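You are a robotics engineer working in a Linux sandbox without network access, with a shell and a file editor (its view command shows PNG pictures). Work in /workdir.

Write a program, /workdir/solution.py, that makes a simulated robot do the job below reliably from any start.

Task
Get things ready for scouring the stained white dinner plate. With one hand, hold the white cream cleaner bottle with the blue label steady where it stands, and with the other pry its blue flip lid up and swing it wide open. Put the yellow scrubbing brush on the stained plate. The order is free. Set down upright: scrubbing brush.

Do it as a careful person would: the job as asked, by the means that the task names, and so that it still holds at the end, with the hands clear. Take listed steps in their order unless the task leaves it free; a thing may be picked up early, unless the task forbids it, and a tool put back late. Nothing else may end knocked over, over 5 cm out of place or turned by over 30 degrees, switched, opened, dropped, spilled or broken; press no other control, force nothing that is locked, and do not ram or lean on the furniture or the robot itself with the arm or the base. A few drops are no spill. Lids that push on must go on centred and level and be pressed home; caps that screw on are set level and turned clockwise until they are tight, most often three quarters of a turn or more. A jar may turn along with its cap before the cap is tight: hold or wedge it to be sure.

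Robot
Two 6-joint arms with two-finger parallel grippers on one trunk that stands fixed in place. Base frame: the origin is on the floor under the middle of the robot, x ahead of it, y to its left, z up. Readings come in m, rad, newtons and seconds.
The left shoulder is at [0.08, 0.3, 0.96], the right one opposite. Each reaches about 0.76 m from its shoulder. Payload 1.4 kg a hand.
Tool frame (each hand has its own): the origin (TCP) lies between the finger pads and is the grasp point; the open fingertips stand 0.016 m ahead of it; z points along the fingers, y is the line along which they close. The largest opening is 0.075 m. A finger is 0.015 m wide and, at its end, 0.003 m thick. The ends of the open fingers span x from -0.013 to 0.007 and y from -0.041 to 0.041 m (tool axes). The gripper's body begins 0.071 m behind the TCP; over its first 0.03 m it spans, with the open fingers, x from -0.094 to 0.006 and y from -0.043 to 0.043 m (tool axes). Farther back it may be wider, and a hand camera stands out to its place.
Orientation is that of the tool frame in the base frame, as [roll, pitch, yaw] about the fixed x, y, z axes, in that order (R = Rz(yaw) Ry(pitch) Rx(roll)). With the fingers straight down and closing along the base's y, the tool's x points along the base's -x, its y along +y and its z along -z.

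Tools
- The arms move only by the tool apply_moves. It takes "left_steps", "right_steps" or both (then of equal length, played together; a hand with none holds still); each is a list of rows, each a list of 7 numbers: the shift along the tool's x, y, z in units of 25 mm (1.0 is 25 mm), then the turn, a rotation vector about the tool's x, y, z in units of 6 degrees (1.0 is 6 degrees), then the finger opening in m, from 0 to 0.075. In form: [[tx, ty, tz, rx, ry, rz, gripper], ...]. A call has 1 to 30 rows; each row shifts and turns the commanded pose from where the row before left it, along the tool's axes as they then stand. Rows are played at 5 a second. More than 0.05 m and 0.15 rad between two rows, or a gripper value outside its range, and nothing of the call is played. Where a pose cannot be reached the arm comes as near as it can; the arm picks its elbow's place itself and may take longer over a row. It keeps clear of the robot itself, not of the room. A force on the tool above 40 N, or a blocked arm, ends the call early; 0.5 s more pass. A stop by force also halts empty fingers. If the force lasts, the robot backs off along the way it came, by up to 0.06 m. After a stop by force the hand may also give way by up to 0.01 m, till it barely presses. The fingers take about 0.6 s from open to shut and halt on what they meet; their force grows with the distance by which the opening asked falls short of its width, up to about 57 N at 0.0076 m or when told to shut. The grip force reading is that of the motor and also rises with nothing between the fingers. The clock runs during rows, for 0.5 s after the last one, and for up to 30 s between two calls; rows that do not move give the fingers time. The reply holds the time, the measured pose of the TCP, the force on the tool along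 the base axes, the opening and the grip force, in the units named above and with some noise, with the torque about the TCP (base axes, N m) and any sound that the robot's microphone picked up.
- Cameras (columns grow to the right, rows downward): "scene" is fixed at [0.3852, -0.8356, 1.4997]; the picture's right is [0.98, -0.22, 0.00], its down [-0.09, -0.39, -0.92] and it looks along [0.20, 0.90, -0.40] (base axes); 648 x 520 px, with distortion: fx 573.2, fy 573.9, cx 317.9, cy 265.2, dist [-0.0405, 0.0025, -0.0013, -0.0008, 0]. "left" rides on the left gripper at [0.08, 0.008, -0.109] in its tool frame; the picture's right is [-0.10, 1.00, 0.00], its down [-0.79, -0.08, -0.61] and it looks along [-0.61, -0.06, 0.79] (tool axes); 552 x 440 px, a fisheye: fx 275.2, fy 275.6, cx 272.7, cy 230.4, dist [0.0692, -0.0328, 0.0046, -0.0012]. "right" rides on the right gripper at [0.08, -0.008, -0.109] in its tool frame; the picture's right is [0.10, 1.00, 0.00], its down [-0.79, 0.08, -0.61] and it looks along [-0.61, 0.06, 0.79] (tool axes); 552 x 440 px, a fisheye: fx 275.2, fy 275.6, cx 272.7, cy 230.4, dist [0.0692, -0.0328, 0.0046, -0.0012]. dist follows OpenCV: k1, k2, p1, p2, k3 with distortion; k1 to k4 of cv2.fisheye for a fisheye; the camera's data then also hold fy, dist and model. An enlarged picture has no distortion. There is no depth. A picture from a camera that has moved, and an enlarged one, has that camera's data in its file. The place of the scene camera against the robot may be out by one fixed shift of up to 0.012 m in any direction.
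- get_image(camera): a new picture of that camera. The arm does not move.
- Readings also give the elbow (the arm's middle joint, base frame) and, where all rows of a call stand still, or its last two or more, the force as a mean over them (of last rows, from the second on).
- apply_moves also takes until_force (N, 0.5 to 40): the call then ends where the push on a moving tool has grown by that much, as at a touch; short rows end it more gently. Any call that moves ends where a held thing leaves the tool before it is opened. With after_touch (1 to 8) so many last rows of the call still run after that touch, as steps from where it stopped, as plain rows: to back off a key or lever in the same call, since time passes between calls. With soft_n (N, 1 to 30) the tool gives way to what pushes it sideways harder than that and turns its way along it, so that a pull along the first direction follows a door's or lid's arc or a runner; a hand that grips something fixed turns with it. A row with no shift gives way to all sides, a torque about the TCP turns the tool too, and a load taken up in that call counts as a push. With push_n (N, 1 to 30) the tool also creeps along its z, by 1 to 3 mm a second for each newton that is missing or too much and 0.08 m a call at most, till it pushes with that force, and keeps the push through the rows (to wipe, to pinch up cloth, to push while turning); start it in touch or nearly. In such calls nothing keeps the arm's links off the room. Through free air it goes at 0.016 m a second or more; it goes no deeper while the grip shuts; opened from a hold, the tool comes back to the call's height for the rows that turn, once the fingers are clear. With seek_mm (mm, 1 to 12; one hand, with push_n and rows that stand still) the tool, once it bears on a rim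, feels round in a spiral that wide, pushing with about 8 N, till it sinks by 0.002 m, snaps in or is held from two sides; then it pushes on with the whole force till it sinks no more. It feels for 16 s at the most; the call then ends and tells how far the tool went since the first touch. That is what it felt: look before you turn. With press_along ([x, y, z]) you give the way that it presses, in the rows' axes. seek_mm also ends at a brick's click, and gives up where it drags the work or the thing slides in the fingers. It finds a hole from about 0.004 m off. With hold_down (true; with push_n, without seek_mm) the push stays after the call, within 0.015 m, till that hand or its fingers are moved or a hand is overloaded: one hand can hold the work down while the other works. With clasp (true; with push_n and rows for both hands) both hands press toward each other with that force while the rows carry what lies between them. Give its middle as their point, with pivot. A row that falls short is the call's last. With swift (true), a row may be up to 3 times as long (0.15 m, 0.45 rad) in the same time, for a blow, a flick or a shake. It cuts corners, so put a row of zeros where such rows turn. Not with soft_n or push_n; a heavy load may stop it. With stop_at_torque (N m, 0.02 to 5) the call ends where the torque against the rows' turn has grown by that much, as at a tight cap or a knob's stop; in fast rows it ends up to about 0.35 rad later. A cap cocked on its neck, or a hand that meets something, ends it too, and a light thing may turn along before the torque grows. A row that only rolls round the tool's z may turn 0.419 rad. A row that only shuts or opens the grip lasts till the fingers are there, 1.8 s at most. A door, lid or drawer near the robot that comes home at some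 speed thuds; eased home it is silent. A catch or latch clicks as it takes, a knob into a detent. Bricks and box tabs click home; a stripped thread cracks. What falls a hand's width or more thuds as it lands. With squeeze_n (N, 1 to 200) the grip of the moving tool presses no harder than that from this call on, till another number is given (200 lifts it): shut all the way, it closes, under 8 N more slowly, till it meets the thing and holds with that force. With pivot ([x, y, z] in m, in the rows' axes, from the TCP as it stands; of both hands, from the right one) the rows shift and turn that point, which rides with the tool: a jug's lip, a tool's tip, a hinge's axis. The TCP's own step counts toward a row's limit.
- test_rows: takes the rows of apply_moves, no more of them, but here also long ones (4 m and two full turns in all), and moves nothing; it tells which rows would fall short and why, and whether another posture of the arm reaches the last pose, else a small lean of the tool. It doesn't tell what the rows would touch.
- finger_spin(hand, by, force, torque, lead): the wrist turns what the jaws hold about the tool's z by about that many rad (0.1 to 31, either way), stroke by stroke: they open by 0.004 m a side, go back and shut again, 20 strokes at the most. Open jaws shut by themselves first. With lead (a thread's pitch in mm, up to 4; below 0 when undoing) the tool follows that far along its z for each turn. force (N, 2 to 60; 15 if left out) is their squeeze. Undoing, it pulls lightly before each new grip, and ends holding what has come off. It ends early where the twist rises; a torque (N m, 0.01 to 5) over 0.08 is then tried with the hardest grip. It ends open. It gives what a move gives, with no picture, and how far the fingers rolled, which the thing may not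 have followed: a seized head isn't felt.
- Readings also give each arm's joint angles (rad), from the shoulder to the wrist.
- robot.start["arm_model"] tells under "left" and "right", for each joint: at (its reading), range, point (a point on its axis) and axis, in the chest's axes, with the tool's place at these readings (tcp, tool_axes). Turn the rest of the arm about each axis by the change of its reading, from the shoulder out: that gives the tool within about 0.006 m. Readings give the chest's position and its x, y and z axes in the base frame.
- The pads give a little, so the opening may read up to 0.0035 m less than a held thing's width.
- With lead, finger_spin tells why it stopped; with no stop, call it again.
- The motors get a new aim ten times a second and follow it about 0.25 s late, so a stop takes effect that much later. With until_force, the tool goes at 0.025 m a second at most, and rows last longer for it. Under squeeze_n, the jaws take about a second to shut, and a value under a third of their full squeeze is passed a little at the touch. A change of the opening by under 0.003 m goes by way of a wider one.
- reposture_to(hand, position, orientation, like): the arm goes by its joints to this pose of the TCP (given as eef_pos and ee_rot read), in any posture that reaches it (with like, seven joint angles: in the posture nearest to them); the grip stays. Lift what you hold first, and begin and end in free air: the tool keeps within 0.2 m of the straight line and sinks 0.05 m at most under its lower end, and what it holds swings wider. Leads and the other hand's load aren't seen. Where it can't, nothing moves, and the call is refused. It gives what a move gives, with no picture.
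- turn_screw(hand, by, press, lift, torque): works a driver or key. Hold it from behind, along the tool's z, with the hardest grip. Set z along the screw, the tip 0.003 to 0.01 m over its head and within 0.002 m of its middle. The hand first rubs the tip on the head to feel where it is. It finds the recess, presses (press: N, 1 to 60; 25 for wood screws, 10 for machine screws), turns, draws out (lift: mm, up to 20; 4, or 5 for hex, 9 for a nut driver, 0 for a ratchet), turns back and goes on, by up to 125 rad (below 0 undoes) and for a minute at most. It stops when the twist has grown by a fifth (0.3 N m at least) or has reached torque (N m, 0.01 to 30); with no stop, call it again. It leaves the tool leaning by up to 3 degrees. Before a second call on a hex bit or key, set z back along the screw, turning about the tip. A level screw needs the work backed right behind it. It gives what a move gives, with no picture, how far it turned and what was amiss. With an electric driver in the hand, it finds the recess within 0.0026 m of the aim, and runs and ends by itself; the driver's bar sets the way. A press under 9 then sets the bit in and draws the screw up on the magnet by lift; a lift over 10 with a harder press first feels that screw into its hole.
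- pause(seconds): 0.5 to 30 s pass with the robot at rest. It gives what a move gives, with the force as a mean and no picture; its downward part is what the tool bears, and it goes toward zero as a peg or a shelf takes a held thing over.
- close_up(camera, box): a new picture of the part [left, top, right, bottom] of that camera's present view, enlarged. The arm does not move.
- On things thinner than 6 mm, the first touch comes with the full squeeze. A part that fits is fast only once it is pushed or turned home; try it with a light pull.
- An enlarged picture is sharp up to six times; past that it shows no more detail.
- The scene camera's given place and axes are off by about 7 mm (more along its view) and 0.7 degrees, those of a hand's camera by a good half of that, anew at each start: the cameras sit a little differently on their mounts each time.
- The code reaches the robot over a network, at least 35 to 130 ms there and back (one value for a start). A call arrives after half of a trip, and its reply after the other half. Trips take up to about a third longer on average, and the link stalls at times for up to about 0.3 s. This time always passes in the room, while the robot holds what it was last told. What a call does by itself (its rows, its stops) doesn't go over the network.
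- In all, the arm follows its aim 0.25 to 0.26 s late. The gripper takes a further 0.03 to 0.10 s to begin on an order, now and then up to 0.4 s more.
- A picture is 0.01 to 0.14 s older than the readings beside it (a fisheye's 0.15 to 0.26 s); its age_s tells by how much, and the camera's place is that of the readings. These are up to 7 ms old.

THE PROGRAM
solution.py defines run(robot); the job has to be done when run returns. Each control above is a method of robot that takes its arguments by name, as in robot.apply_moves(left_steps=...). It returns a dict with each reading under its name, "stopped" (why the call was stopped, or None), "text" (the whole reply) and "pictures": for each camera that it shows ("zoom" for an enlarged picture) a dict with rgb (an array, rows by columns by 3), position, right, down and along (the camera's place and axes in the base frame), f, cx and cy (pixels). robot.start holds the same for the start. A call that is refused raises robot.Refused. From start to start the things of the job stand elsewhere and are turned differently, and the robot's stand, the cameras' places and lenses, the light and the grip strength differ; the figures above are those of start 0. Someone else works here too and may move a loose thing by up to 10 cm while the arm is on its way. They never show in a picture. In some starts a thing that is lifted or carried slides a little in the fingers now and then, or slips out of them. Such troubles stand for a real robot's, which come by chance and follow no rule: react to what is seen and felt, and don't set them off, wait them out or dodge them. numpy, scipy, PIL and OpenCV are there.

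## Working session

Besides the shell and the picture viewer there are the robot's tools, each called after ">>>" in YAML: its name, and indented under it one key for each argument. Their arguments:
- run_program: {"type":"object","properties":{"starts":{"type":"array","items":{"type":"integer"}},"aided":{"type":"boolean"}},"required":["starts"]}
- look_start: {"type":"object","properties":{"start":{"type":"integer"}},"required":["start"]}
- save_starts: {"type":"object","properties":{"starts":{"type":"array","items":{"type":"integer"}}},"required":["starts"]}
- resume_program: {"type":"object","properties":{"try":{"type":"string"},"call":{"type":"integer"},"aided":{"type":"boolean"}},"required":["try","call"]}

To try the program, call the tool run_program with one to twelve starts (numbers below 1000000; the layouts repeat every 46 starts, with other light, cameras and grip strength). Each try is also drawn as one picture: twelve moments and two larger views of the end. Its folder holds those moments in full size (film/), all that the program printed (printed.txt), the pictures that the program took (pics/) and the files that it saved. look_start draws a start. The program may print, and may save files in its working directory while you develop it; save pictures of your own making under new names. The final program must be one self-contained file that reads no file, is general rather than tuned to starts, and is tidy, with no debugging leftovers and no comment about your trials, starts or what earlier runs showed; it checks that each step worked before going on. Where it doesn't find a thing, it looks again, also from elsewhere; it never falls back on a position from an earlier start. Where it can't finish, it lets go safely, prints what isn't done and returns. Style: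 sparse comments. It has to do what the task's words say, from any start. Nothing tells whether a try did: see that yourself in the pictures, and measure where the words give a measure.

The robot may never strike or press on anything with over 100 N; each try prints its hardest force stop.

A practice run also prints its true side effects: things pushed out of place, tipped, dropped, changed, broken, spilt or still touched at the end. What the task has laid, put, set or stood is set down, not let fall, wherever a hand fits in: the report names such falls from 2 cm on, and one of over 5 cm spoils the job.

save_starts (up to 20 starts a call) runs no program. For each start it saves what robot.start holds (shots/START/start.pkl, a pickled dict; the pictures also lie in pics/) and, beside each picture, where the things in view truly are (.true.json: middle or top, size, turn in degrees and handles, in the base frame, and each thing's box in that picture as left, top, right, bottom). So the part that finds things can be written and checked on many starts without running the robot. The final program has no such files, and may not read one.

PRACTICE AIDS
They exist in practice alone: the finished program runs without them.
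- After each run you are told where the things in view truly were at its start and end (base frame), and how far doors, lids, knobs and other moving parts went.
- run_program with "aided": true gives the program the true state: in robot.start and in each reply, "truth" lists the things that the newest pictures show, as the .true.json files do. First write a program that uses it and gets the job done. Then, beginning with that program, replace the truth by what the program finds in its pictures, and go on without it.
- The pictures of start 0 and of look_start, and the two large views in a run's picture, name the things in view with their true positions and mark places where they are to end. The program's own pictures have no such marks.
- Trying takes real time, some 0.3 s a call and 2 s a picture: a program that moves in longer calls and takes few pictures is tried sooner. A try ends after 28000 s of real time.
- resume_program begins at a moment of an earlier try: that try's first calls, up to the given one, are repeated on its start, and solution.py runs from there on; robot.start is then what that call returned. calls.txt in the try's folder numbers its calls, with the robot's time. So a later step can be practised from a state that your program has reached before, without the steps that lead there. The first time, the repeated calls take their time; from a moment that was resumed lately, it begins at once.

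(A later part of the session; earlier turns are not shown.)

```bash
cd /workdir; cat runs/066_start1085/dbg.txt | cut -c1-220; cat runs/066_start1085/printed.txt
```

```text
  mount left [-2.8 -5.6  4.4]
  mount right [ 0.4 -3.2  8.5]
fit01 c12 Plate q0.97 [795 -83 900|-0.6 0.5 0.4] true [803 -82 900|0.0 0.0 86.0] S 0.04
fit02 c14 Bottle q0.80 [623 271 1101|0.5 0.1 299.8|-0] true [632 268 1106|0.0 0.0 -62.0|-0] S 0.04
fit03 c16 Brush q0.97 [563 -45 900|-0.8 0.3 267.0|-0] true [573 -41 900|0.0 0.0 -93.0] S 0.04
plan brush 6.6 -1 h173 t15 r-24 w60 [766 -92 911|0.0 0.0 206.4|0]
fit04 c19 Brush q0.78 [564 -42 899|-0.1 -0.1 267.5|0] true [573 -41 900|0.0 0.0 -93.0] S 0.11
fit05 c21 Brush q0.83 [532 -83 898|-0.3 0.2 265.0|-0] true [540 -83 900|0.0 0.0 -95.0] S 0.11
fit06 c23 Brush q0.88 [544 -77 898|-0.1 0.5 265.3|-0] true [540 -83 900|0.0 0.0 -95.0] H 0.04
* the brush has been moved
fit07 c28 Plate q0.97 [795 -83 900|-0.6 0.5 0.7] true [803 -82 900|0.0 0.0 86.0] S 0.04
fit08 c30 Bottle q0.80 [623 271 1101|0.4 0.2 299.8|-0] true [632 268 1106|0.0 0.0 -62.0|-0] S 0.04
fit09 c32 Brush q0.97 [532 -84 898|-0.4 0.3 264.8|-0] true [540 -83 900|0.0 0.0 -95.0] S 0.04
plan brush 6.6 -1 h173 t15 r-24 w60 [766 -92 911|0.0 0.0 206.4|0]
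fit10 c35 Brush q0.78 [531 -86 900|-0.2 -0.2 265.2|0] true [540 -83 900|0.0 0.0 -95.0] S 0.11
fit11 c37 Brush q0.14 [604 220 901|0.1 0.0 263.5|-0] true [540 -83 900|0.0 0.0 -95.0] S 0.11
fit12 c38 Brush q0.91 [542 -76 898|-0.1 1.4 264.9|-0] true [540 -83 900|0.0 0.0 -95.0] H 0.05
  settle right 1 [-1.3 -1.1  0.3] [0.2 0.1 0. ] stretch [-1. -1. -1.]
fit13 c41 Brush q0.87 [544 -77 897|-0.2 0.9 265.7|0] true [540 -83 900|0.0 0.0 -95.0] H 0.015
  settle right 2 [-0.   0.5  0.2] [ 0.1 -0.1 -0.1] stretch [ 1.  0. -1.]
fit14 c46 Brush q0.87 [544 -79 896|-1.4 1.2 265.8|0] true [540 -83 900|0.0 0.0 -95.0] H 0.015
  settle right 1 [0.9 0.2 0.8] [ 0.  -0.2  0.1] stretch [ 1. -0.  1.]
  c49 jaws right (0, 200) 0.0259 [-0.3 -0.6 -0.2] [-0.  -0.1 -0.2]
  carry [-17, -4, 4, 7, -8, -1, 0, -1, 1]
  settle right 3 [6.3 2.6 1.5] [-0.3  0.   0. ] stretch [ 2. -0. 29.]
fit15 c65 Plate q0.89 [794 -84 900|-0.6 0.5 21.0] true [803 -82 900|0.0 0.0 86.0] S 0.11
fit16 c66 Brush q0.76 [746 -90 951|0.7 -0.6 210.9|-0] true [753 -90 950|2.0 0.0 -150.0] S 0.05
  settle right 3 [ 7.1  5.  -8.9] [-0.2  0.2  0.2] stretch [ 3. -0. 23.]
  lower 6 [-2.3 -1.2  0.4] [ 0.3 -0.5 -0.1] 0.0259
fit17 c83 Plate q0.88 [795 -83 900|-0.6 0.5 0.7] true [803 -82 900|0.0 0.0 86.0] S 0.04
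fit18 c85 Bottle q0.80 [623 272 1101|0.4 0.1 299.8|0] true [632 268 1106|0.0 0.0 -62.0|-0] S 0.04
fit19 c87 Brush q0.93 [760 -88 908|-2.8 5.6 211.7|-0] true [766 -90 905|6.0 0.0 -149.0] S 0.04
plan centre 1.7 -1 h180 t16 r0 w60 [795 -83 911|0.0 0.0 196.4|0]
fit20 c90 Brush q0.93 [759 -88 909|-2.8 5.8 212.0|-0] true [766 -90 905|6.0 0.0 -149.0] S 0.11
fit21 c92 Brush q0.92 [755 -93 912|-3.5 5.4 212.1|0] true [766 -90 905|6.0 0.0 -149.0] S 0.11
fit22 c93 Brush q0.91 [769 -90 904|-3.5 7.3 211.8|-0] true [766 -90 905|6.0 0.0 -149.0] H 0.05
  settle right 3 [0.5 0.8 0.4] [-0.4 -0.1 -0.1] stretch [ 1. -1. -2.]
fit23 c100 Brush q0.87 [769 -92 906|-3.9 7.0 213.2|0] true [766 -90 905|6.0 0.0 -149.0] H 0.015
  settle right 1 [-0.2 -0.9 -0. ] [0.2 0.  0.1] stretch [ 0. -1. -3.]
fit24 c103 Brush q0.87 [771 -91 909|-3.1 6.4 211.6|0] true [766 -90 905|6.0 0.0 -149.0] H 0.015
  settle right 2 [ 1.5  1.  -2.4] [-0.2 -0.1  0.2] stretch [ 0. -1.  1.]
  c108 jaws right (0, 16) 0.0259 [-1.3 -0.1 -0.3] [ 0.1 -0.3 -0.3]
  slide [ 5.6 -0.9  2.5] [ 0.   0.1 -0.5]
  lower 4 [-4.8 -1.1  2. ] [-0.  -2.2 -0.5] 0.0259
fit25 c122 Plate q0.86 [793 -84 900|-0.6 0.5 1.1] true [802 -82 900|0.0 0.0 86.0] S 0.04
fit26 c124 Bottle q0.80 [623 271 1101|0.4 0.2 300.0|-0] true [632 268 1106|0.0 0.0 -62.0|-0] S 0.04
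fit27 c126 Brush q0.97 [788 -92 906|-0.6 0.9 197.5|0] true [798 -89 906|0.0 0.0 -164.0] S 0.04
plan hold 30.0
plan hold 30.0
plan hold 30.0
plan hold 30.0
plan hold 14.9 -1 h108 t-26 r0 z-34
fit28 c129 Bottle q0.81 [622 271 1101|0.6 -0.0 299.9|-0] true [632 268 1106|0.0 0.0 -62.0|-0] S 0.11
fit29 c131 Bottle q0.81 [622 271 1101|0.6 0.0 300.0|-0] true [632 268 1106|0.0 0.0 -62.0|-0] S 0.11
fit30 c132 Bottle q0.78 [629 261 1109|1.9 -0.2 299.4|0] true [632 268 1106|0.0 0.0 -62.0|-0] H 0.05
  settle left 2 [ 1.2 -1.1  0.6] [ 0.2 -0.  -0.2] stretch [ 2. -0.  5.]
fit31 c137 Bottle q0.76 [628 264 1111|1.7 -0.4 299.4|0] true [632 268 1106|0.0 0.0 -62.0|-0] H 0.015
  settle left 1 [-0.6  1.8  0.2] [-0.2 -0.1  0.7] stretch [ 0. -1.  5.]
fit32 c140 Bottle q0.75 [627 264 1111|1.5 -0.5 299.3|0] true [632 268 1106|0.0 0.0 -62.0|-0] H 0.015
  settle left 2 [-0.8  0.  -0.2] [-0.1  0.   0.4] stretch [ 0. -1.  0.]
fit33 c145 Bottle q0.62 [628 265 1111|1.1 -0.5 299.6|0] true [632 268 1106|0.0 0.0 -62.0|-0] H 0.01
  settle left 2 [-1.2  0.9 -0.5] [ 0.1 -0.3  0.5] stretch [ 0. -1.  1.]
  c150 jaws left (0, 40) 0.0454 [0.6 0.7 0.3] [-0.3 -0.1  0.1]
  hold left spare 56.9 seen-known [ 5. -7.  6.] open 0.0454 [-0.6  1.6 -0.2] [-0.2 -0.4  0.6]
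  slide [ 0.5  2.9 -2.4] [-1.4  0.7  0.6]
fit34 c160 Plate q0.86 [793 -84 900|-0.6 0.5 0.6] true [802 -82 900|0.0 0.0 86.0] S 0.04
fit35 c162 Bottle q0.81 [597 248 1101|0.4 0.1 301.1|-0] true [606 245 1106|0.0 0.0 -60.0|-0] S 0.04
fit36 c164 Brush q0.96 [788 -92 906|-0.5 0.9 197.5|-0] true [798 -89 906|0.0 0.0 -164.0] S 0.04
plan hold 21.4 -1 h108 t-26 r0 z-34
fit37 c167 Bottle q0.46 [595 243 1104|0.1 0.4 300.3|-0] true [606 245 1106|0.0 0.0 -60.0|-0] S 0.11
fit38 c169 Bottle q0.78 [596 246 1102|0.8 -0.0 300.7|0] true [606 245 1106|0.0 0.0 -60.0|-0] S 0.11
fit39 c170 Bottle q0.80 [622 246 1100|-2.1 2.2 300.0|0] true [606 245 1106|0.0 0.0 -60.0|-0] H 0.05
  settle right 2 [ 0.9 -1.  -0.8] [ 0.1  0.2 -0. ] stretch [ 1.  0. -0.]
fit40 c175 Bottle q0.73 [623 245 1102|-1.8 1.9 299.7|-0] true [606 245 1106|0.0 0.0 -60.0|-0] H 0.015
  settle right 3 [ 0.4 -0.6 -0.6] [ 0.  -0.1 -0. ] stretch [ 1. -1.  1.]
fit41 c182 Bottle q0.58 [622 246 1104|-1.6 1.7 299.8|-0] true [606 245 1106|0.0 0.0 -60.0|-0] H 0.015
  settle right 3 [  3.6   1.2 -13.9] [-0.2  0.7 -0.2] stretch [ 2. -1.  4.]
fit42 c189 Bottle q0.53 [622 247 1106|-1.3 1.5 299.8|-0] true [606 245 1106|0.0 0.0 -60.0|-0] H 0.01
* the bottle is too far for the right hand
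fit43 c194 Plate q0.86 [793 -84 900|-0.6 0.5 0.6] true [802 -82 900|0.0 0.0 86.0] S 0.04
fit44 c196 Bottle q0.81 [597 248 1101|0.4 0.1 300.7|0] true [606 245 1106|0.0 0.0 -61.0|-0] S 0.04
fit45 c198 Brush q0.96 [788 -91 905|-0.5 0.9 197.5|-0] true [798 -89 906|0.0 0.0 -164.0] S 0.04
plan hold 12.8 -1 h120 t-26 r0 z-34
fit46 c201 Bottle q0.79 [597 248 1101|0.5 0.2 300.9|0] true [606 245 1106|0.0 0.0 -61.0|-0] S 0.11
fit47 c203 Bottle q0.79 [597 248 1101|0.5 0.2 301.0|0] true [606 245 1106|0.0 0.0 -61.0|-0] S 0.11
fit48 c204 Bottle q0.79 [603 238 1109|1.7 -0.3 300.0|0] true [606 245 1106|0.0 0.0 -61.0|-0] H 0.05
  settle left 1 [ 0.5 -0.  -0.1] [-0.2  0.1 -0.2] stretch [ 0. -1.  2.]
fit49 c207 Bottle q0.78 [602 240 1110|1.4 -0.5 300.3|0] true [606 245 1106|0.0 0.0 -61.0|-0] H 0.015
  settle left 2 [ 1.5 -0.6  0.2] [ 0.2 -0.   0.1] stretch [2. 0. 2.]
fit50 c212 Bottle q0.75 [602 241 1111|1.4 -0.4 300.3|0] true [606 245 1106|0.0 0.0 -61.0|-0] H 0.015
  settle left 1 [-1.3 -0.1 -0.5] [ 0.1 -0.2  0.2] stretch [2. 0. 0.]
fit51 c215 Bottle q0.61 [603 242 1111|1.1 -0.4 300.8|0] true [606 245 1106|0.0 0.0 -61.0|-0] H 0.01
  settle left 1 [ 0.4  0.7 -0.7] [-0.   0.3 -0.2] stretch [ 2. -1.  1.]
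  c218 jaws left (0, 40) 0.0454 [-2.7  1.3  0.5] [-0.1 -0.5  0.7]
  hold left spare 90.9 seen-known [ 5. -6.  6.] open 0.0454 [-2.3  2.1 -0.2] [-0.1 -0.2  0.5]
  slide [ 0.   5.7 -1.3] [-1.3  0.6  0.8]
fit52 c228 Plate q0.86 [793 -84 900|-0.6 0.5 0.6] true [802 -82 900|0.0 0.0 86.0] S 0.04
fit53 c230 Bottle q0.80 [588 239 1102|0.5 0.1 301.5|0] true [598 237 1106|0.0 0.0 -60.0|-0] S 0.04
fit54 c232 Brush q0.97 [788 -91 905|-0.4 0.9 197.4|-0] true [798 -89 906|0.0 0.0 -164.0] S 0.04
plan hold 14.0 -1 h120 t-26 r0 z-34
fit55 c235 Bottle q0.43 [588 238 1102|0.7 -0.3 299.3|0] true [598 237 1106|0.0 0.0 -60.0|-0] S 0.11
fit56 c237 Bottle q0.64 [586 235 1103|1.1 0.0 301.7|0] true [598 237 1106|0.0 0.0 -60.0|-0] S 0.11
fit57 c238 Bottle q0.79 [615 239 1100|-2.0 2.4 300.7|0] true [598 237 1106|0.0 0.0 -60.0|-0] H 0.05
  settle right 3 [ 3.5 -0.3 -0.4] [0.1 0.2 0.1] stretch [ 1. -1.  3.]
fit58 c245 Bottle q0.71 [614 240 1103|-1.4 1.4 300.6|0] true [598 237 1106|0.0 0.0 -60.0|-0] H 0.015
  settle right 2 [-0.6  0.6 -0.3] [-0. -0. -0.] stretch [ 3. -0. -2.]
fit59 c250 Bottle q0.55 [614 239 1105|-1.5 1.4 300.7|0] true [598 237 1106|0.0 0.0 -60.0|-0] H 0.015
  settle right 1 [-3.1  3.8 -9.1] [ 0.  -0.4 -0.1] stretch [ 3. -1. -3.]
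fit60 c253 Bottle q0.45 [614 239 1107|-1.3 1.4 300.6|0] true [598 237 1106|0.0 0.0 -60.0|-0] H 0.01
* the bottle is too far for the right hand
fit61 c258 Plate q0.86 [793 -84 900|-0.6 0.5 0.7] true [802 -82 900|0.0 0.0 86.0] S 0.04
fit62 c260 Bottle q0.78 [589 239 1102|0.4 0.2 300.7|0] true [598 237 1106|0.0 0.0 -60.0|-0] S 0.04
fit63 c262 Brush q0.97 [788 -91 905|-0.5 0.8 197.4|-0] true [798 -89 906|0.0 0.0 -164.0] S 0.04
plan hold 11.7 -1 h132 t-26 r0 z-34
fit64 c265 Bottle q0.77 [588 238 1102|0.6 0.1 300.6|0] true [598 237 1106|0.0 0.0 -60.0|-0] S 0.11
fit65 c267 Bottle q0.77 [588 238 1102|0.7 0.1 300.7|0] true [598 237 1106|0.0 0.0 -60.0|-0] S 0.11
fit66 c268 Bottle q0.78 [594 231 1109|1.6 -0.3 300.2|0] true [598 237 1106|0.0 0.0 -60.0|-0] H 0.05
  settle left 1 [ 0.  -0.2  0.1] [ 0.1 -0.2  0.3] stretch [ 2. -1.  0.]
fit67 c271 Bottle q0.79 [594 233 1110|1.4 -0.4 300.6|0] true [598 237 1106|0.0 0.0 -60.0|-0] H 0.015
  settle left 3 [ 2.3 -0.3  0.8] [ 0.2 -0.1 -0.3] stretch [ 1. -1.  5.]
fit68 c278 Bottle q0.75 [593 233 1111|1.4 -0.4 300.5|0] true [598 237 1106|0.0 0.0 -60.0|-0] H 0.015
  settle left 2 [-1.4  0.2 -0.2] [-0.1 -0.   0.2] stretch [-0. -1. -3.]
fit69 c283 Bottle q0.61 [594 234 1110|1.0 -0.4 300.9|0] true [598 237 1106|0.0 0.0 -60.0|-0] H 0.01
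  settle left 2 [0.7 0.  0.5] [ 0.3 -0.1  0. ] stretch [ 0. -0.  2.]
  c288 jaws left (0, 40) 0.0454 [ 0.1  0.6 -0.1] [-0.4  0.1  0.2]
  hold left spare 101.6 seen-known [ 5. -6.  5.] open 0.0454 [0.9 0.7 0.5] [-0.1  0.   0.2]
  slide [ 0.2  3.8 -2. ] [-1.5  0.4  1. ]
fit70 c298 Plate q0.86 [793 -84 900|-0.6 0.5 0.6] true [802 -82 900|0.0 0.0 86.0] S 0.04
fit71 c300 Bottle q0.75 [579 231 1101|0.3 0.2 302.1|0] true [587 228 1106|0.0 0.0 -59.0|-0] S 0.04
fit72 c302 Brush q0.97 [788 -92 905|-0.5 0.9 197.5|-0] true [798 -89 906|0.0 0.0 -164.0] S 0.04
plan hold 12.7 -1 h120 t-26 r0 z-34
fit73 c305 Bottle q0.48 [578 230 1102|0.5 -0.3 300.3|-0] true [587 228 1106|0.0 0.0 -59.0|-0] S 0.11
fit74 c307 Bottle q0.66 [573 217 1106|-0.0 0.1 280.4|-0] true [587 228 1106|0.0 0.0 -59.0|-0] S 0.11
fit75 c308 Bottle q0.79 [605 231 1101|-1.6 1.9 301.6|0] true [587 228 1106|0.0 0.0 -59.0|-0] H 0.05
  settle right 2 [-0.3  1.2  0.3] [-0.5 -0.1  0.1] stretch [ 2. -1. -1.]
fit76 c313 Bottle q0.76 [604 230 1103|-1.4 1.5 301.0|0] true [587 228 1106|0.0 0.0 -59.0|-0] H 0.015
  settle right 1 [ 1.2 -0.9 -0.7] [ 0.1  0.4 -0.1] stretch [ 1. -1.  0.]
fit77 c316 Bottle q0.54 [604 230 1104|-1.6 1.5 300.8|0] true [587 228 1106|0.0 0.0 -59.0|-0] H 0.015
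  settle right 1 [ 0.6 -0.7 -0.5] [ 0.1 -0.2 -0.1] stretch [ 1. -0.  1.]
fit78 c319 Bottle q0.41 [616 227 1109|0.8 2.0 299.1|0] true [587 228 1106|0.0 0.0 -59.0|-0] H 0.01
  settle right 2 [ 0.2  0.2 -4.2] [-0.1  0.  -0. ] stretch [ 2. -0. -6.]
  c324 jaws right (0, 40) 0.0472 [-1.7  5.2  1. ] [-0.8 -0.5 -0.2]
  hold right spare 3.0 seen-known [37. -5.  4.] open 0.0472 [-1.6  5.4 -3.1] [-0.9 -0.5 -0.2]
fit79 c329 Bottle q0.74 [593 224 1113|-1.2 0.7 300.8|0] true [589 227 1106|1.0 0.0 -59.0|-0] H 0.05
  settle left 1 [-0.8  0.8 -0.3] [-0.1 -0.   0.1] stretch [ 0. -2.  1.]
fit80 c332 Bottle q0.80 [592 225 1114|-0.3 -0.2 302.8|0] true [589 227 1106|1.0 0.0 -59.0|-0] H 0.015
  settle left 2 [-0.8  0.1  0.8] [-0.  -0.1 -0.1] stretch [ 0. -3. -1.]
fit81 c337 Bottle q0.81 [593 227 1112|-0.6 2.5 307.1|0] true [589 227 1106|1.0 0.0 -59.0|-0] H 0.015
  settle left 2 [-0.4  0.2  1.3] [ 0.  -0.3 -0.1] stretch [-0. -2.  3.]
fit82 c342 Cap q0.79 [609 229 1119|-0.1 4.8 307.7|-0] true [589 227 1106|1.0 0.0 -59.0|-0] H 
  settle left 1 [-1.  -0.  -0.4] [-0.1 -0.1  0.2] stretch [-0. -2.  2.]
fit83 c345 Cap q0.79 [605 226 1116|-1.6 5.4 308.1|-0] true [589 227 1106|1.0 0.0 -59.0|-0] H 
  settle left 3 [-2.4  0.4  0.1] [-0.1 -0.5  0.2] stretch [-1. -2.  4.]
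fit84 c352 Cap q0.83 [588 225 1110|-0.1 2.9 308.2|-0] true [589 227 1106|1.0 0.0 -59.0|-0] H 
  settle left 2 [ 0.4 -0.4 -0.3] [ 0.1 -0.1 -0.2] stretch [ 0. -2.  6.]
fit85 c357 Cap q0.68 [587 225 1110|-0.2 2.5 308.3|-0] true [589 227 1106|1.0 0.0 -59.0|-0] H 
  c358 jaws left (0, 200) 0.0392 [-0.2  1.7  0.2] [-0.4  0.   0.2]
fit86 c361 Cap q0.66 [609 237 1112|-4.7 2.4 308.3|-0] true [575 218 1106|13.0 0.0 -59.0|-0] H 
fit87 c361 Cap q0.66 [609 237 1112|-4.7 2.4 308.3|-0] true [575 218 1106|13.0 0.0 -59.0|-0] H 
  settle left 1 [-0.3 -0.6  1.2] [ 0.2 -0.   0.2] stretch [-1. -1.  6.]
fit88 c364 Cap q0.56 [602 234 1115|-4.4 3.7 308.7|-0] true [576 218 1106|13.0 0.0 -59.0|-0] H 
fit89 c364 Cap q0.66 [602 233 1110|-5.4 3.4 307.5|12] true [576 218 1106|13.0 0.0 -59.0|-0] H 
  settle left 2 [ 0.7 -1.3  0.7] [0.3 0.1 0.2] stretch [ 1. -1.  2.]
fit90 c369 Cap q0.63 [593 231 1105|-3.6 3.6 307.6|9] true [577 218 1106|13.0 0.0 -59.0|-0] H 
fit91 c369 Cap q0.68 [596 232 1110|-6.9 4.6 307.4|0] true [577 218 1106|13.0 0.0 -59.0|-0] H 
  settle left 2 [ 1.3  0.6 -0. ] [-0.2  0.2 -0. ] stretch [ 0. -1.  7.]
fit92 c374 Cap q0.72 [591 230 1108|-7.4 7.8 308.4|0] true [577 218 1106|13.0 0.0 -59.0|-0] H 
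  settle left 2 [-0.4 -0.9  0.6] [ 0.3 -0.1 -0.1] stretch [ 0. -0.  2.]
fit93 c379 Cap q0.75 [592 231 1108|-8.1 9.5 309.1|0] true [577 218 1106|13.0 0.0 -59.0|-0] H 
  c380 jaws left (0, 200) 0.0389 [-0.2  1.9  0.2] [-0.6 -0.  -0. ]
fit94 c383 Cap q0.79 [594 233 1109|-8.2 9.3 306.6|23] true [576 219 1106|13.0 0.0 -59.0|24] H 
  settle left 2 [-0.7 -0.9  0.5] [ 0.1 -0.1 -0.2] stretch [-1. -0.  6.]
fit95 c388 Cap q0.72 [596 233 1111|-7.9 8.1 302.8|23] true [577 218 1106|13.0 0.0 -59.0|23] H 
  c389 jaws left (0, 10) 0.0403 [0.2 0.9 0. ] [-0.1  0.   0. ]
fit96 c392 Cap q0.80 [593 233 1110|-8.7 8.7 302.5|43] true [576 219 1106|13.0 0.0 -59.0|45] H 
  settle left 1 [-1.3  0.1 -0.5] [ 0.1 -0.1  0.1] stretch [-1. -1.  5.]
fit97 c395 Cap q0.75 [593 232 1111|-8.0 8.5 301.8|44] true [576 219 1106|13.0 0.0 -59.0|45] H 
  c396 jaws left (0, 10) 0.04 [-0.1  0.3 -0. ] [-0.1 -0.  -0. ]
fit98 c399 Cap q0.77 [592 233 1109|-8.9 9.3 302.1|65] true [576 219 1106|13.0 0.0 -59.0|67] H 
  settle left 1 [1.7 0.4 0.6] [-0.1  0.3  0.1] stretch [-1. -1.  7.]
fit99 c402 Cap q0.83 [592 232 1111|-7.5 9.5 300.1|67] true [577 219 1106|13.0 0.0 -59.0|67] H 
  settle left 2 [ 1.2 -0.1 -0.6] [-0.3  0.  -0. ] stretch [-0. -0.  6.]
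fit100 c407 Cap q0.85 [591 232 1110|-7.7 9.4 300.1|68] true [577 219 1106|13.0 0.0 -60.0|67] H 
  c408 jaws left (0, 10) 0.0389 [-0.7  1.4 -0.1] [-0.1 -0.1  0.1]
fit101 c411 Cap q0.82 [593 231 1109|-7.4 9.3 299.0|91] true [577 218 1106|13.0 0.0 -60.0|86] H 
  settle left 1 [-0.2  0.   1.3] [ 0.   0.1 -0. ] stretch [-1. -0.  6.]
fit102 c414 Cap q0.71 [592 230 1110|-6.5 8.5 299.4|91] true [577 218 1106|13.0 0.0 -60.0|86] H 
  c415 jaws left (0, 10) 0.0349 [0.2 0.3 0.3] [-0.2 -0.1 -0.1]
fit103 c418 Cap q0.80 [592 231 1110|-6.7 7.7 298.3|112] true [577 218 1106|12.0 0.0 -59.0|105] H 
  settle left 1 [-1.6 -0.4  0.2] [ 0.3 -0.3  0.3] stretch [-2.  0.  4.]
fit104 c421 Cap q0.72 [590 230 1109|-5.7 7.7 299.3|110] true [578 218 1106|12.0 0.0 -59.0|105] H 
  settle left 1 [1.4 0.1 0.3] [-0.2  0.2 -0.1] stretch [-2.  0.  6.]
fit105 c424 Cap q0.73 [591 230 1110|-5.7 8.3 299.8|109] true [578 218 1106|12.0 0.0 -59.0|105] H 
  c425 jaws left (0, 10) 0.0356 [-0.2  1.6 -0.1] [-0.2 -0.1  0. ]
fit106 c428 Cap q0.78 [592 231 1109|-6.1 10.7 300.9|116] true [578 218 1106|12.0 0.0 -59.0|116] H 
  settle left 1 [-1.   0.1 -0.5] [-0.  -0.  -0.2] stretch [-2. -0.  5.]
fit107 c431 Cap q0.76 [593 230 1110|-6.9 9.4 300.1|117] true [578 218 1106|12.0 0.0 -59.0|116] H 
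  c432 jaws left (0, 10) 0.0371 [-0.1  1.3  0.2] [-0.4 -0.1  0.2]
fit108 c435 Cap q0.80 [593 230 1109|-6.4 9.9 299.6|135] true [578 218 1106|12.0 0.0 -60.0|134] H 
  settle left 1 [0.6 0.6 0.1] [-0.1  0.   0. ] stretch [-2. -1.  6.]
fit109 c438 Cap q0.81 [592 229 1110|-6.4 8.3 300.1|136] true [578 218 1106|12.0 0.0 -60.0|134] H 
  c439 jaws left (0, 10) 0.0389 [ 0.8  1.  -0.3] [-0.1  0.2 -0.1]
fit110 c442 Cap q0.73 [595 231 1109|-7.5 9.7 299.2|145] true [578 218 1106|12.0 0.0 -60.0|146] H 
fit111 c451 Plate q0.86 [793 -84 900|-0.6 0.5 0.6] true [802 -82 900|0.0 0.0 86.0] S 0.04
fit112 c453 Bottle q0.23 [569 130 1094|-0.4 0.2 289.1|145] true [665 260 1026|90.0 0.0 -62.0|0] S 0.04
fit113 c454 Bottle q0.22 [478 -72 1109|0.3 -0.4 244.1|145] true [665 260 1026|90.0 0.0 -62.0|0] S 0.04
fit114 c455 Bottle q0.23 [579 105 1115|-0.4 0.1 330.5|145] true [665 260 1026|90.0 0.0 -62.0|0] S 0.04
fit115 c457 Bottle q0.14 [605 262 1098|1.0 0.4 211.1|145] true [665 260 1026|90.0 0.0 -62.0|0] H 0.04
fit116 c458 Bottle q0.60 [683 -756 1077|-1.9 -2.7 195.3|145] true [665 260 1026|90.0 0.0 -62.0|0] H 0.04
fit117 c459 Bottle q0.23 [434 -225 1065|2.2 1.2 25.2|145] true [665 260 1026|90.0 0.0 -62.0|0] H 0.04
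fit118 c460 Bottle q0.36 [448 -243 1156|4.7 -0.8 266.6|145] true [665 260 1026|90.0 0.0 -62.0|0] H 0.04
fit119 c462 Bottle q0.15 [662 292 1084|0.4 -2.3 302.0|145] true [665 260 1026|90.0 0.0 -62.0|0] H 0.04
fit120 c463 Bottle q0.14 [332 -134 1094|2.7 -2.2 93.2|145] true [665 260 1026|90.0 0.0 -62.0|0] H 0.04
fit121 c466 Bottle q0.22 [571 135 1092|-0.2 0.3 289.8|145] true [665 260 1026|90.0 0.0 -62.0|0] S 0.04
fit122 c467 Bottle q0.22 [474 -78 1112|0.2 -0.4 243.5|145] true [665 260 1026|90.0 0.0 -62.0|0] S 0.04
fit123 c468 Bottle q0.23 [584 121 1109|-0.4 -0.3 307.8|145] true [665 260 1026|90.0 0.0 -62.0|0] S 0.04
fit124 c471 Bottle q0.22 [677 249 1105|0.5 -0.8 217.7|145] true [665 260 1026|90.0 0.0 -62.0|0] H 0.04
fit125 c472 Bottle q0.17 [404 273 1079|0.9 0.8 20.9|145] true [665 260 1026|90.0 0.0 -62.0|0] H 0.04
fit126 c473 Bottle q0.17 [544 279 1114|0.8 -1.0 236.1|145] true [665 260 1026|90.0 0.0 -62.0|0] H 0.04
fit127 c474 Bottle q0.14 [685 257 1093|-1.6 0.5 239.4|145] true [665 260 1026|90.0 0.0 -62.0|0] H 0.04
c475 apply_moves None ['left hand out of reach, approached as far as the arm can: row 6 (row 6: joint 4 at its end (1 is at the shoulder); short by 0.001 m and 0.087 rad)']
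fit128 c477 Bottle q0.20 [683 257 1087|-0.4 1.8 284.7|145] true [665 260 1026|90.0 0.0 -62.0|0] H 0.04
fit129 c478 Bottle q0.60 [683 -750 1077|-3.0 -2.0 192.0|145] true [665 260 1026|90.0 0.0 -62.0|0] H 0.04
fit130 c479 Bottle q0.24 [438 -217 1064|3.7 2.3 24.2|145] true [665 260 1026|90.0 0.0 -62.0|0] H 0.04
fit131 c480 Bottle q0.35 [459 -246 1156|4.9 0.4 265.9|145] true [665 260 1026|90.0 0.0 -62.0|0] H 0.04
fit132 c486 Bottle q0.22 [568 131 1095|-0.3 0.1 286.3|145] true [665 260 1026|90.0 0.0 -62.0|0] S 0.04
fit133 c487 Bottle q0.22 [475 -76 1111|0.3 -0.3 243.7|145] true [665 260 1026|90.0 0.0 -62.0|0] S 0.04
fit134 c488 Bottle q0.24 [575 106 1115|0.1 -0.1 324.6|145] true [665 260 1026|90.0 0.0 -62.0|0] S 0.04
fit135 c489 Bottle q0.24 [590 135 1102|0.1 -0.0 305.8|145] true [665 260 1026|90.0 0.0 -62.0|0] S 0.04
fit136 c492 Bottle q0.14 [603 197 1115|-0.3 -0.5 288.6|145] true [665 260 1026|90.0 0.0 -62.0|0] H 0.04
fit137 c493 Bottle q0.19 [332 -458 1109|-0.3 1.6 53.3|145] true [665 260 1026|90.0 0.0 -62.0|0] H 0.04
fit138 c494 Bottle q0.50 [634 -727 1073|0.9 1.3 257.5|145] true [665 260 1026|90.0 0.0 -62.0|0] H 0.04
fit139 c495 Bottle q0.18 [340 -89 1093|0.8 2.6 94.2|145] true [665 260 1026|90.0 0.0 -62.0|0] H 0.04
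c496 apply_moves None ['right hand out of reach, approached as far as the arm can: row 6 (row 6: joint 4 at its end (1 is at the shoulder); short by 0.001 m and 0.07 rad)']
fit140 c498 Bottle q0.11 [557 132 1073|-0.0 0.8 -0.1|145] true [665 260 1026|90.0 0.0 -62.0|0] H 0.04
fit141 c499 Bottle q0.14 [332 -154 1103|0.7 -3.0 91.6|145] true [665 260 1026|90.0 0.0 -62.0|0] H 0.04
* the bottle is not to be seen
fit142 c504 Plate q0.86 [793 -84 900|-0.6 0.5 0.6] true [802 -82 900|0.0 0.0 86.0] S 0.04
fit143 c506 Bottle q0.23 [570 133 1093|-0.3 0.1 288.7|145] true [665 260 1026|90.0 0.0 -62.0|0] S 0.04
fit144 c507 Bottle q0.22 [477 -73 1109|0.2 -0.4 244.0|145] true [665 260 1026|90.0 0.0 -62.0|0] S 0.04
fit145 c508 Bottle q0.24 [577 107 1115|-0.0 0.0 325.8|145] true [665 260 1026|90.0 0.0 -62.0|0] S 0.04
fit146 c510 Bottle q0.16 [620 250 1100|2.8 1.1 207.7|145] true [665 260 1026|90.0 0.0 -62.0|0] H 0.04
fit147 c511 Bottle q0.59 [623 -641 1096|1.3 0.2 175.9|145] true [665 260 1026|90.0 0.0 -62.0|0] H 0.04
fit148 c512 Bottle q0.23 [431 -223 1068|0.1 -0.7 23.4|145] true [665 260 1026|90.0 0.0 -62.0|0] H 0.04
fit149 c513 Bottle q0.24 [424 294 1060|-1.1 -2.5 31.8|145] true [665 260 1026|90.0 0.0 -62.0|0] H 0.04
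fit150 c515 Bottle q0.15 [649 279 1093|-1.5 -2.7 302.1|145] true [665 260 1026|90.0 0.0 -62.0|0] H 0.04
fit151 c516 Bottle q0.15 [334 -135 1094|1.3 0.4 108.8|145] true [665 260 1026|90.0 0.0 -62.0|0] H 0.04
fit152 c519 Bottle q0.23 [571 139 1091|-0.2 0.2 286.8|145] true [665 260 1026|90.0 0.0 -62.0|0] S 0.04
fit153 c520 Bottle q0.22 [476 -74 1110|0.2 -0.3 244.1|145] true [665 260 1026|90.0 0.0 -62.0|0] S 0.04
fit154 c521 Bottle q0.24 [593 142 1099|-0.2 -0.3 305.1|145] true [665 260 1026|90.0 0.0 -62.0|0] S 0.04
fit155 c524 Bottle q0.22 [679 249 1107|0.9 1.0 217.7|145] true [665 260 1026|90.0 0.0 -62.0|0] H 0.04
fit156 c525 Bottle q0.20 [412 272 1075|3.2 3.9 51.6|145] true [665 260 1026|90.0 0.0 -62.0|0] H 0.04
fit157 c526 Bottle q0.21 [666 250 1107|1.2 2.2 229.9|145] true [665 260 1026|90.0 0.0 -62.0|0] H 0.04
fit158 c527 Bottle q0.16 [666 255 1099|-1.0 -2.2 236.1|145] true [665 260 1026|90.0 0.0 -62.0|0] H 0.04
c528 apply_moves None ['left hand out of reach, approached as far as the arm can: row 6 (row 6: joint 4 at its end (1 is at the shoulder); short by 0.001 m and 0.087 rad)']
fit159 c530 Bottle q0.19 [678 255 1091|-1.4 -1.4 268.0|145] true [665 260 1026|90.0 0.0 -62.0|0] H 0.04
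fit160 c531 Bottle q0.60 [679 -742 1080|-3.6 -1.7 191.3|145] true [665 260 1026|90.0 0.0 -62.0|0] H 0.04
fit161 c532 Bottle q0.23 [437 -217 1070|-0.0 -0.8 22.8|145] true [665 260 1026|90.0 0.0 -62.0|0] H 0.04
fit162 c533 Bottle q0.23 [446 -234 1064|2.4 2.6 26.4|145] true [665 260 1026|90.0 0.0 -62.0|0] H 0.04
fit163 c539 Bottle q0.22 [564 125 1099|-0.2 0.1 287.0|145] true [665 260 1026|90.0 0.0 -62.0|0] S 0.04
fit164 c540 Bottle q0.21 [475 -76 1111|0.3 -0.3 243.7|145] true [665 260 1026|90.0 0.0 -62.0|0] S 0.04
fit165 c541 Bottle q0.23 [621 157 1099|0.0 -0.3 349.1|145] true [665 260 1026|90.0 0.0 -62.0|0] S 0.04
fit166 c542 Bottle q0.25 [608 159 1087|-0.1 0.0 317.8|145] true [665 260 1026|90.0 0.0 -62.0|0] S 0.04
fit167 c545 Bottle q0.14 [614 202 1110|0.0 0.8 288.2|145] true [665 260 1026|90.0 0.0 -62.0|0] H 0.04
fit168 c546 Bottle q0.23 [401 -532 1081|-1.3 -0.3 51.2|145] true [665 260 1026|90.0 0.0 -62.0|0] H 0.04
fit169 c547 Bottle q0.17 [339 -90 1093|-2.3 1.5 103.7|145] true [665 260 1026|90.0 0.0 -62.0|0] H 0.04
c548 apply_moves None ['right hand out of reach, approached as far as the arm can: row 6 (row 6: joint 4 at its end (1 is at the shoulder); short by 0.001 m and 0.087 rad)']
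fit170 c550 Bottle q0.12 [565 148 1065|-1.1 -2.5 7.9|145] true [665 260 1026|90.0 0.0 -62.0|0] H 0.04
fit171 c551 Bottle q0.14 [331 -154 1104|3.3 0.5 108.0|145] true [665 260 1026|90.0 0.0 -62.0|0] H 0.04
* the bottle is not to be seen
* Not done: the things could not all be found, so the job is unfinished or unchecked.
the brush has been moved
the bottle is too far for the right hand
the bottle is too far for the right hand
the bottle is not to be seen
the bottle is not to be seen
Not done: the things could not all be found, so the job is unfinished or unchecked.
```

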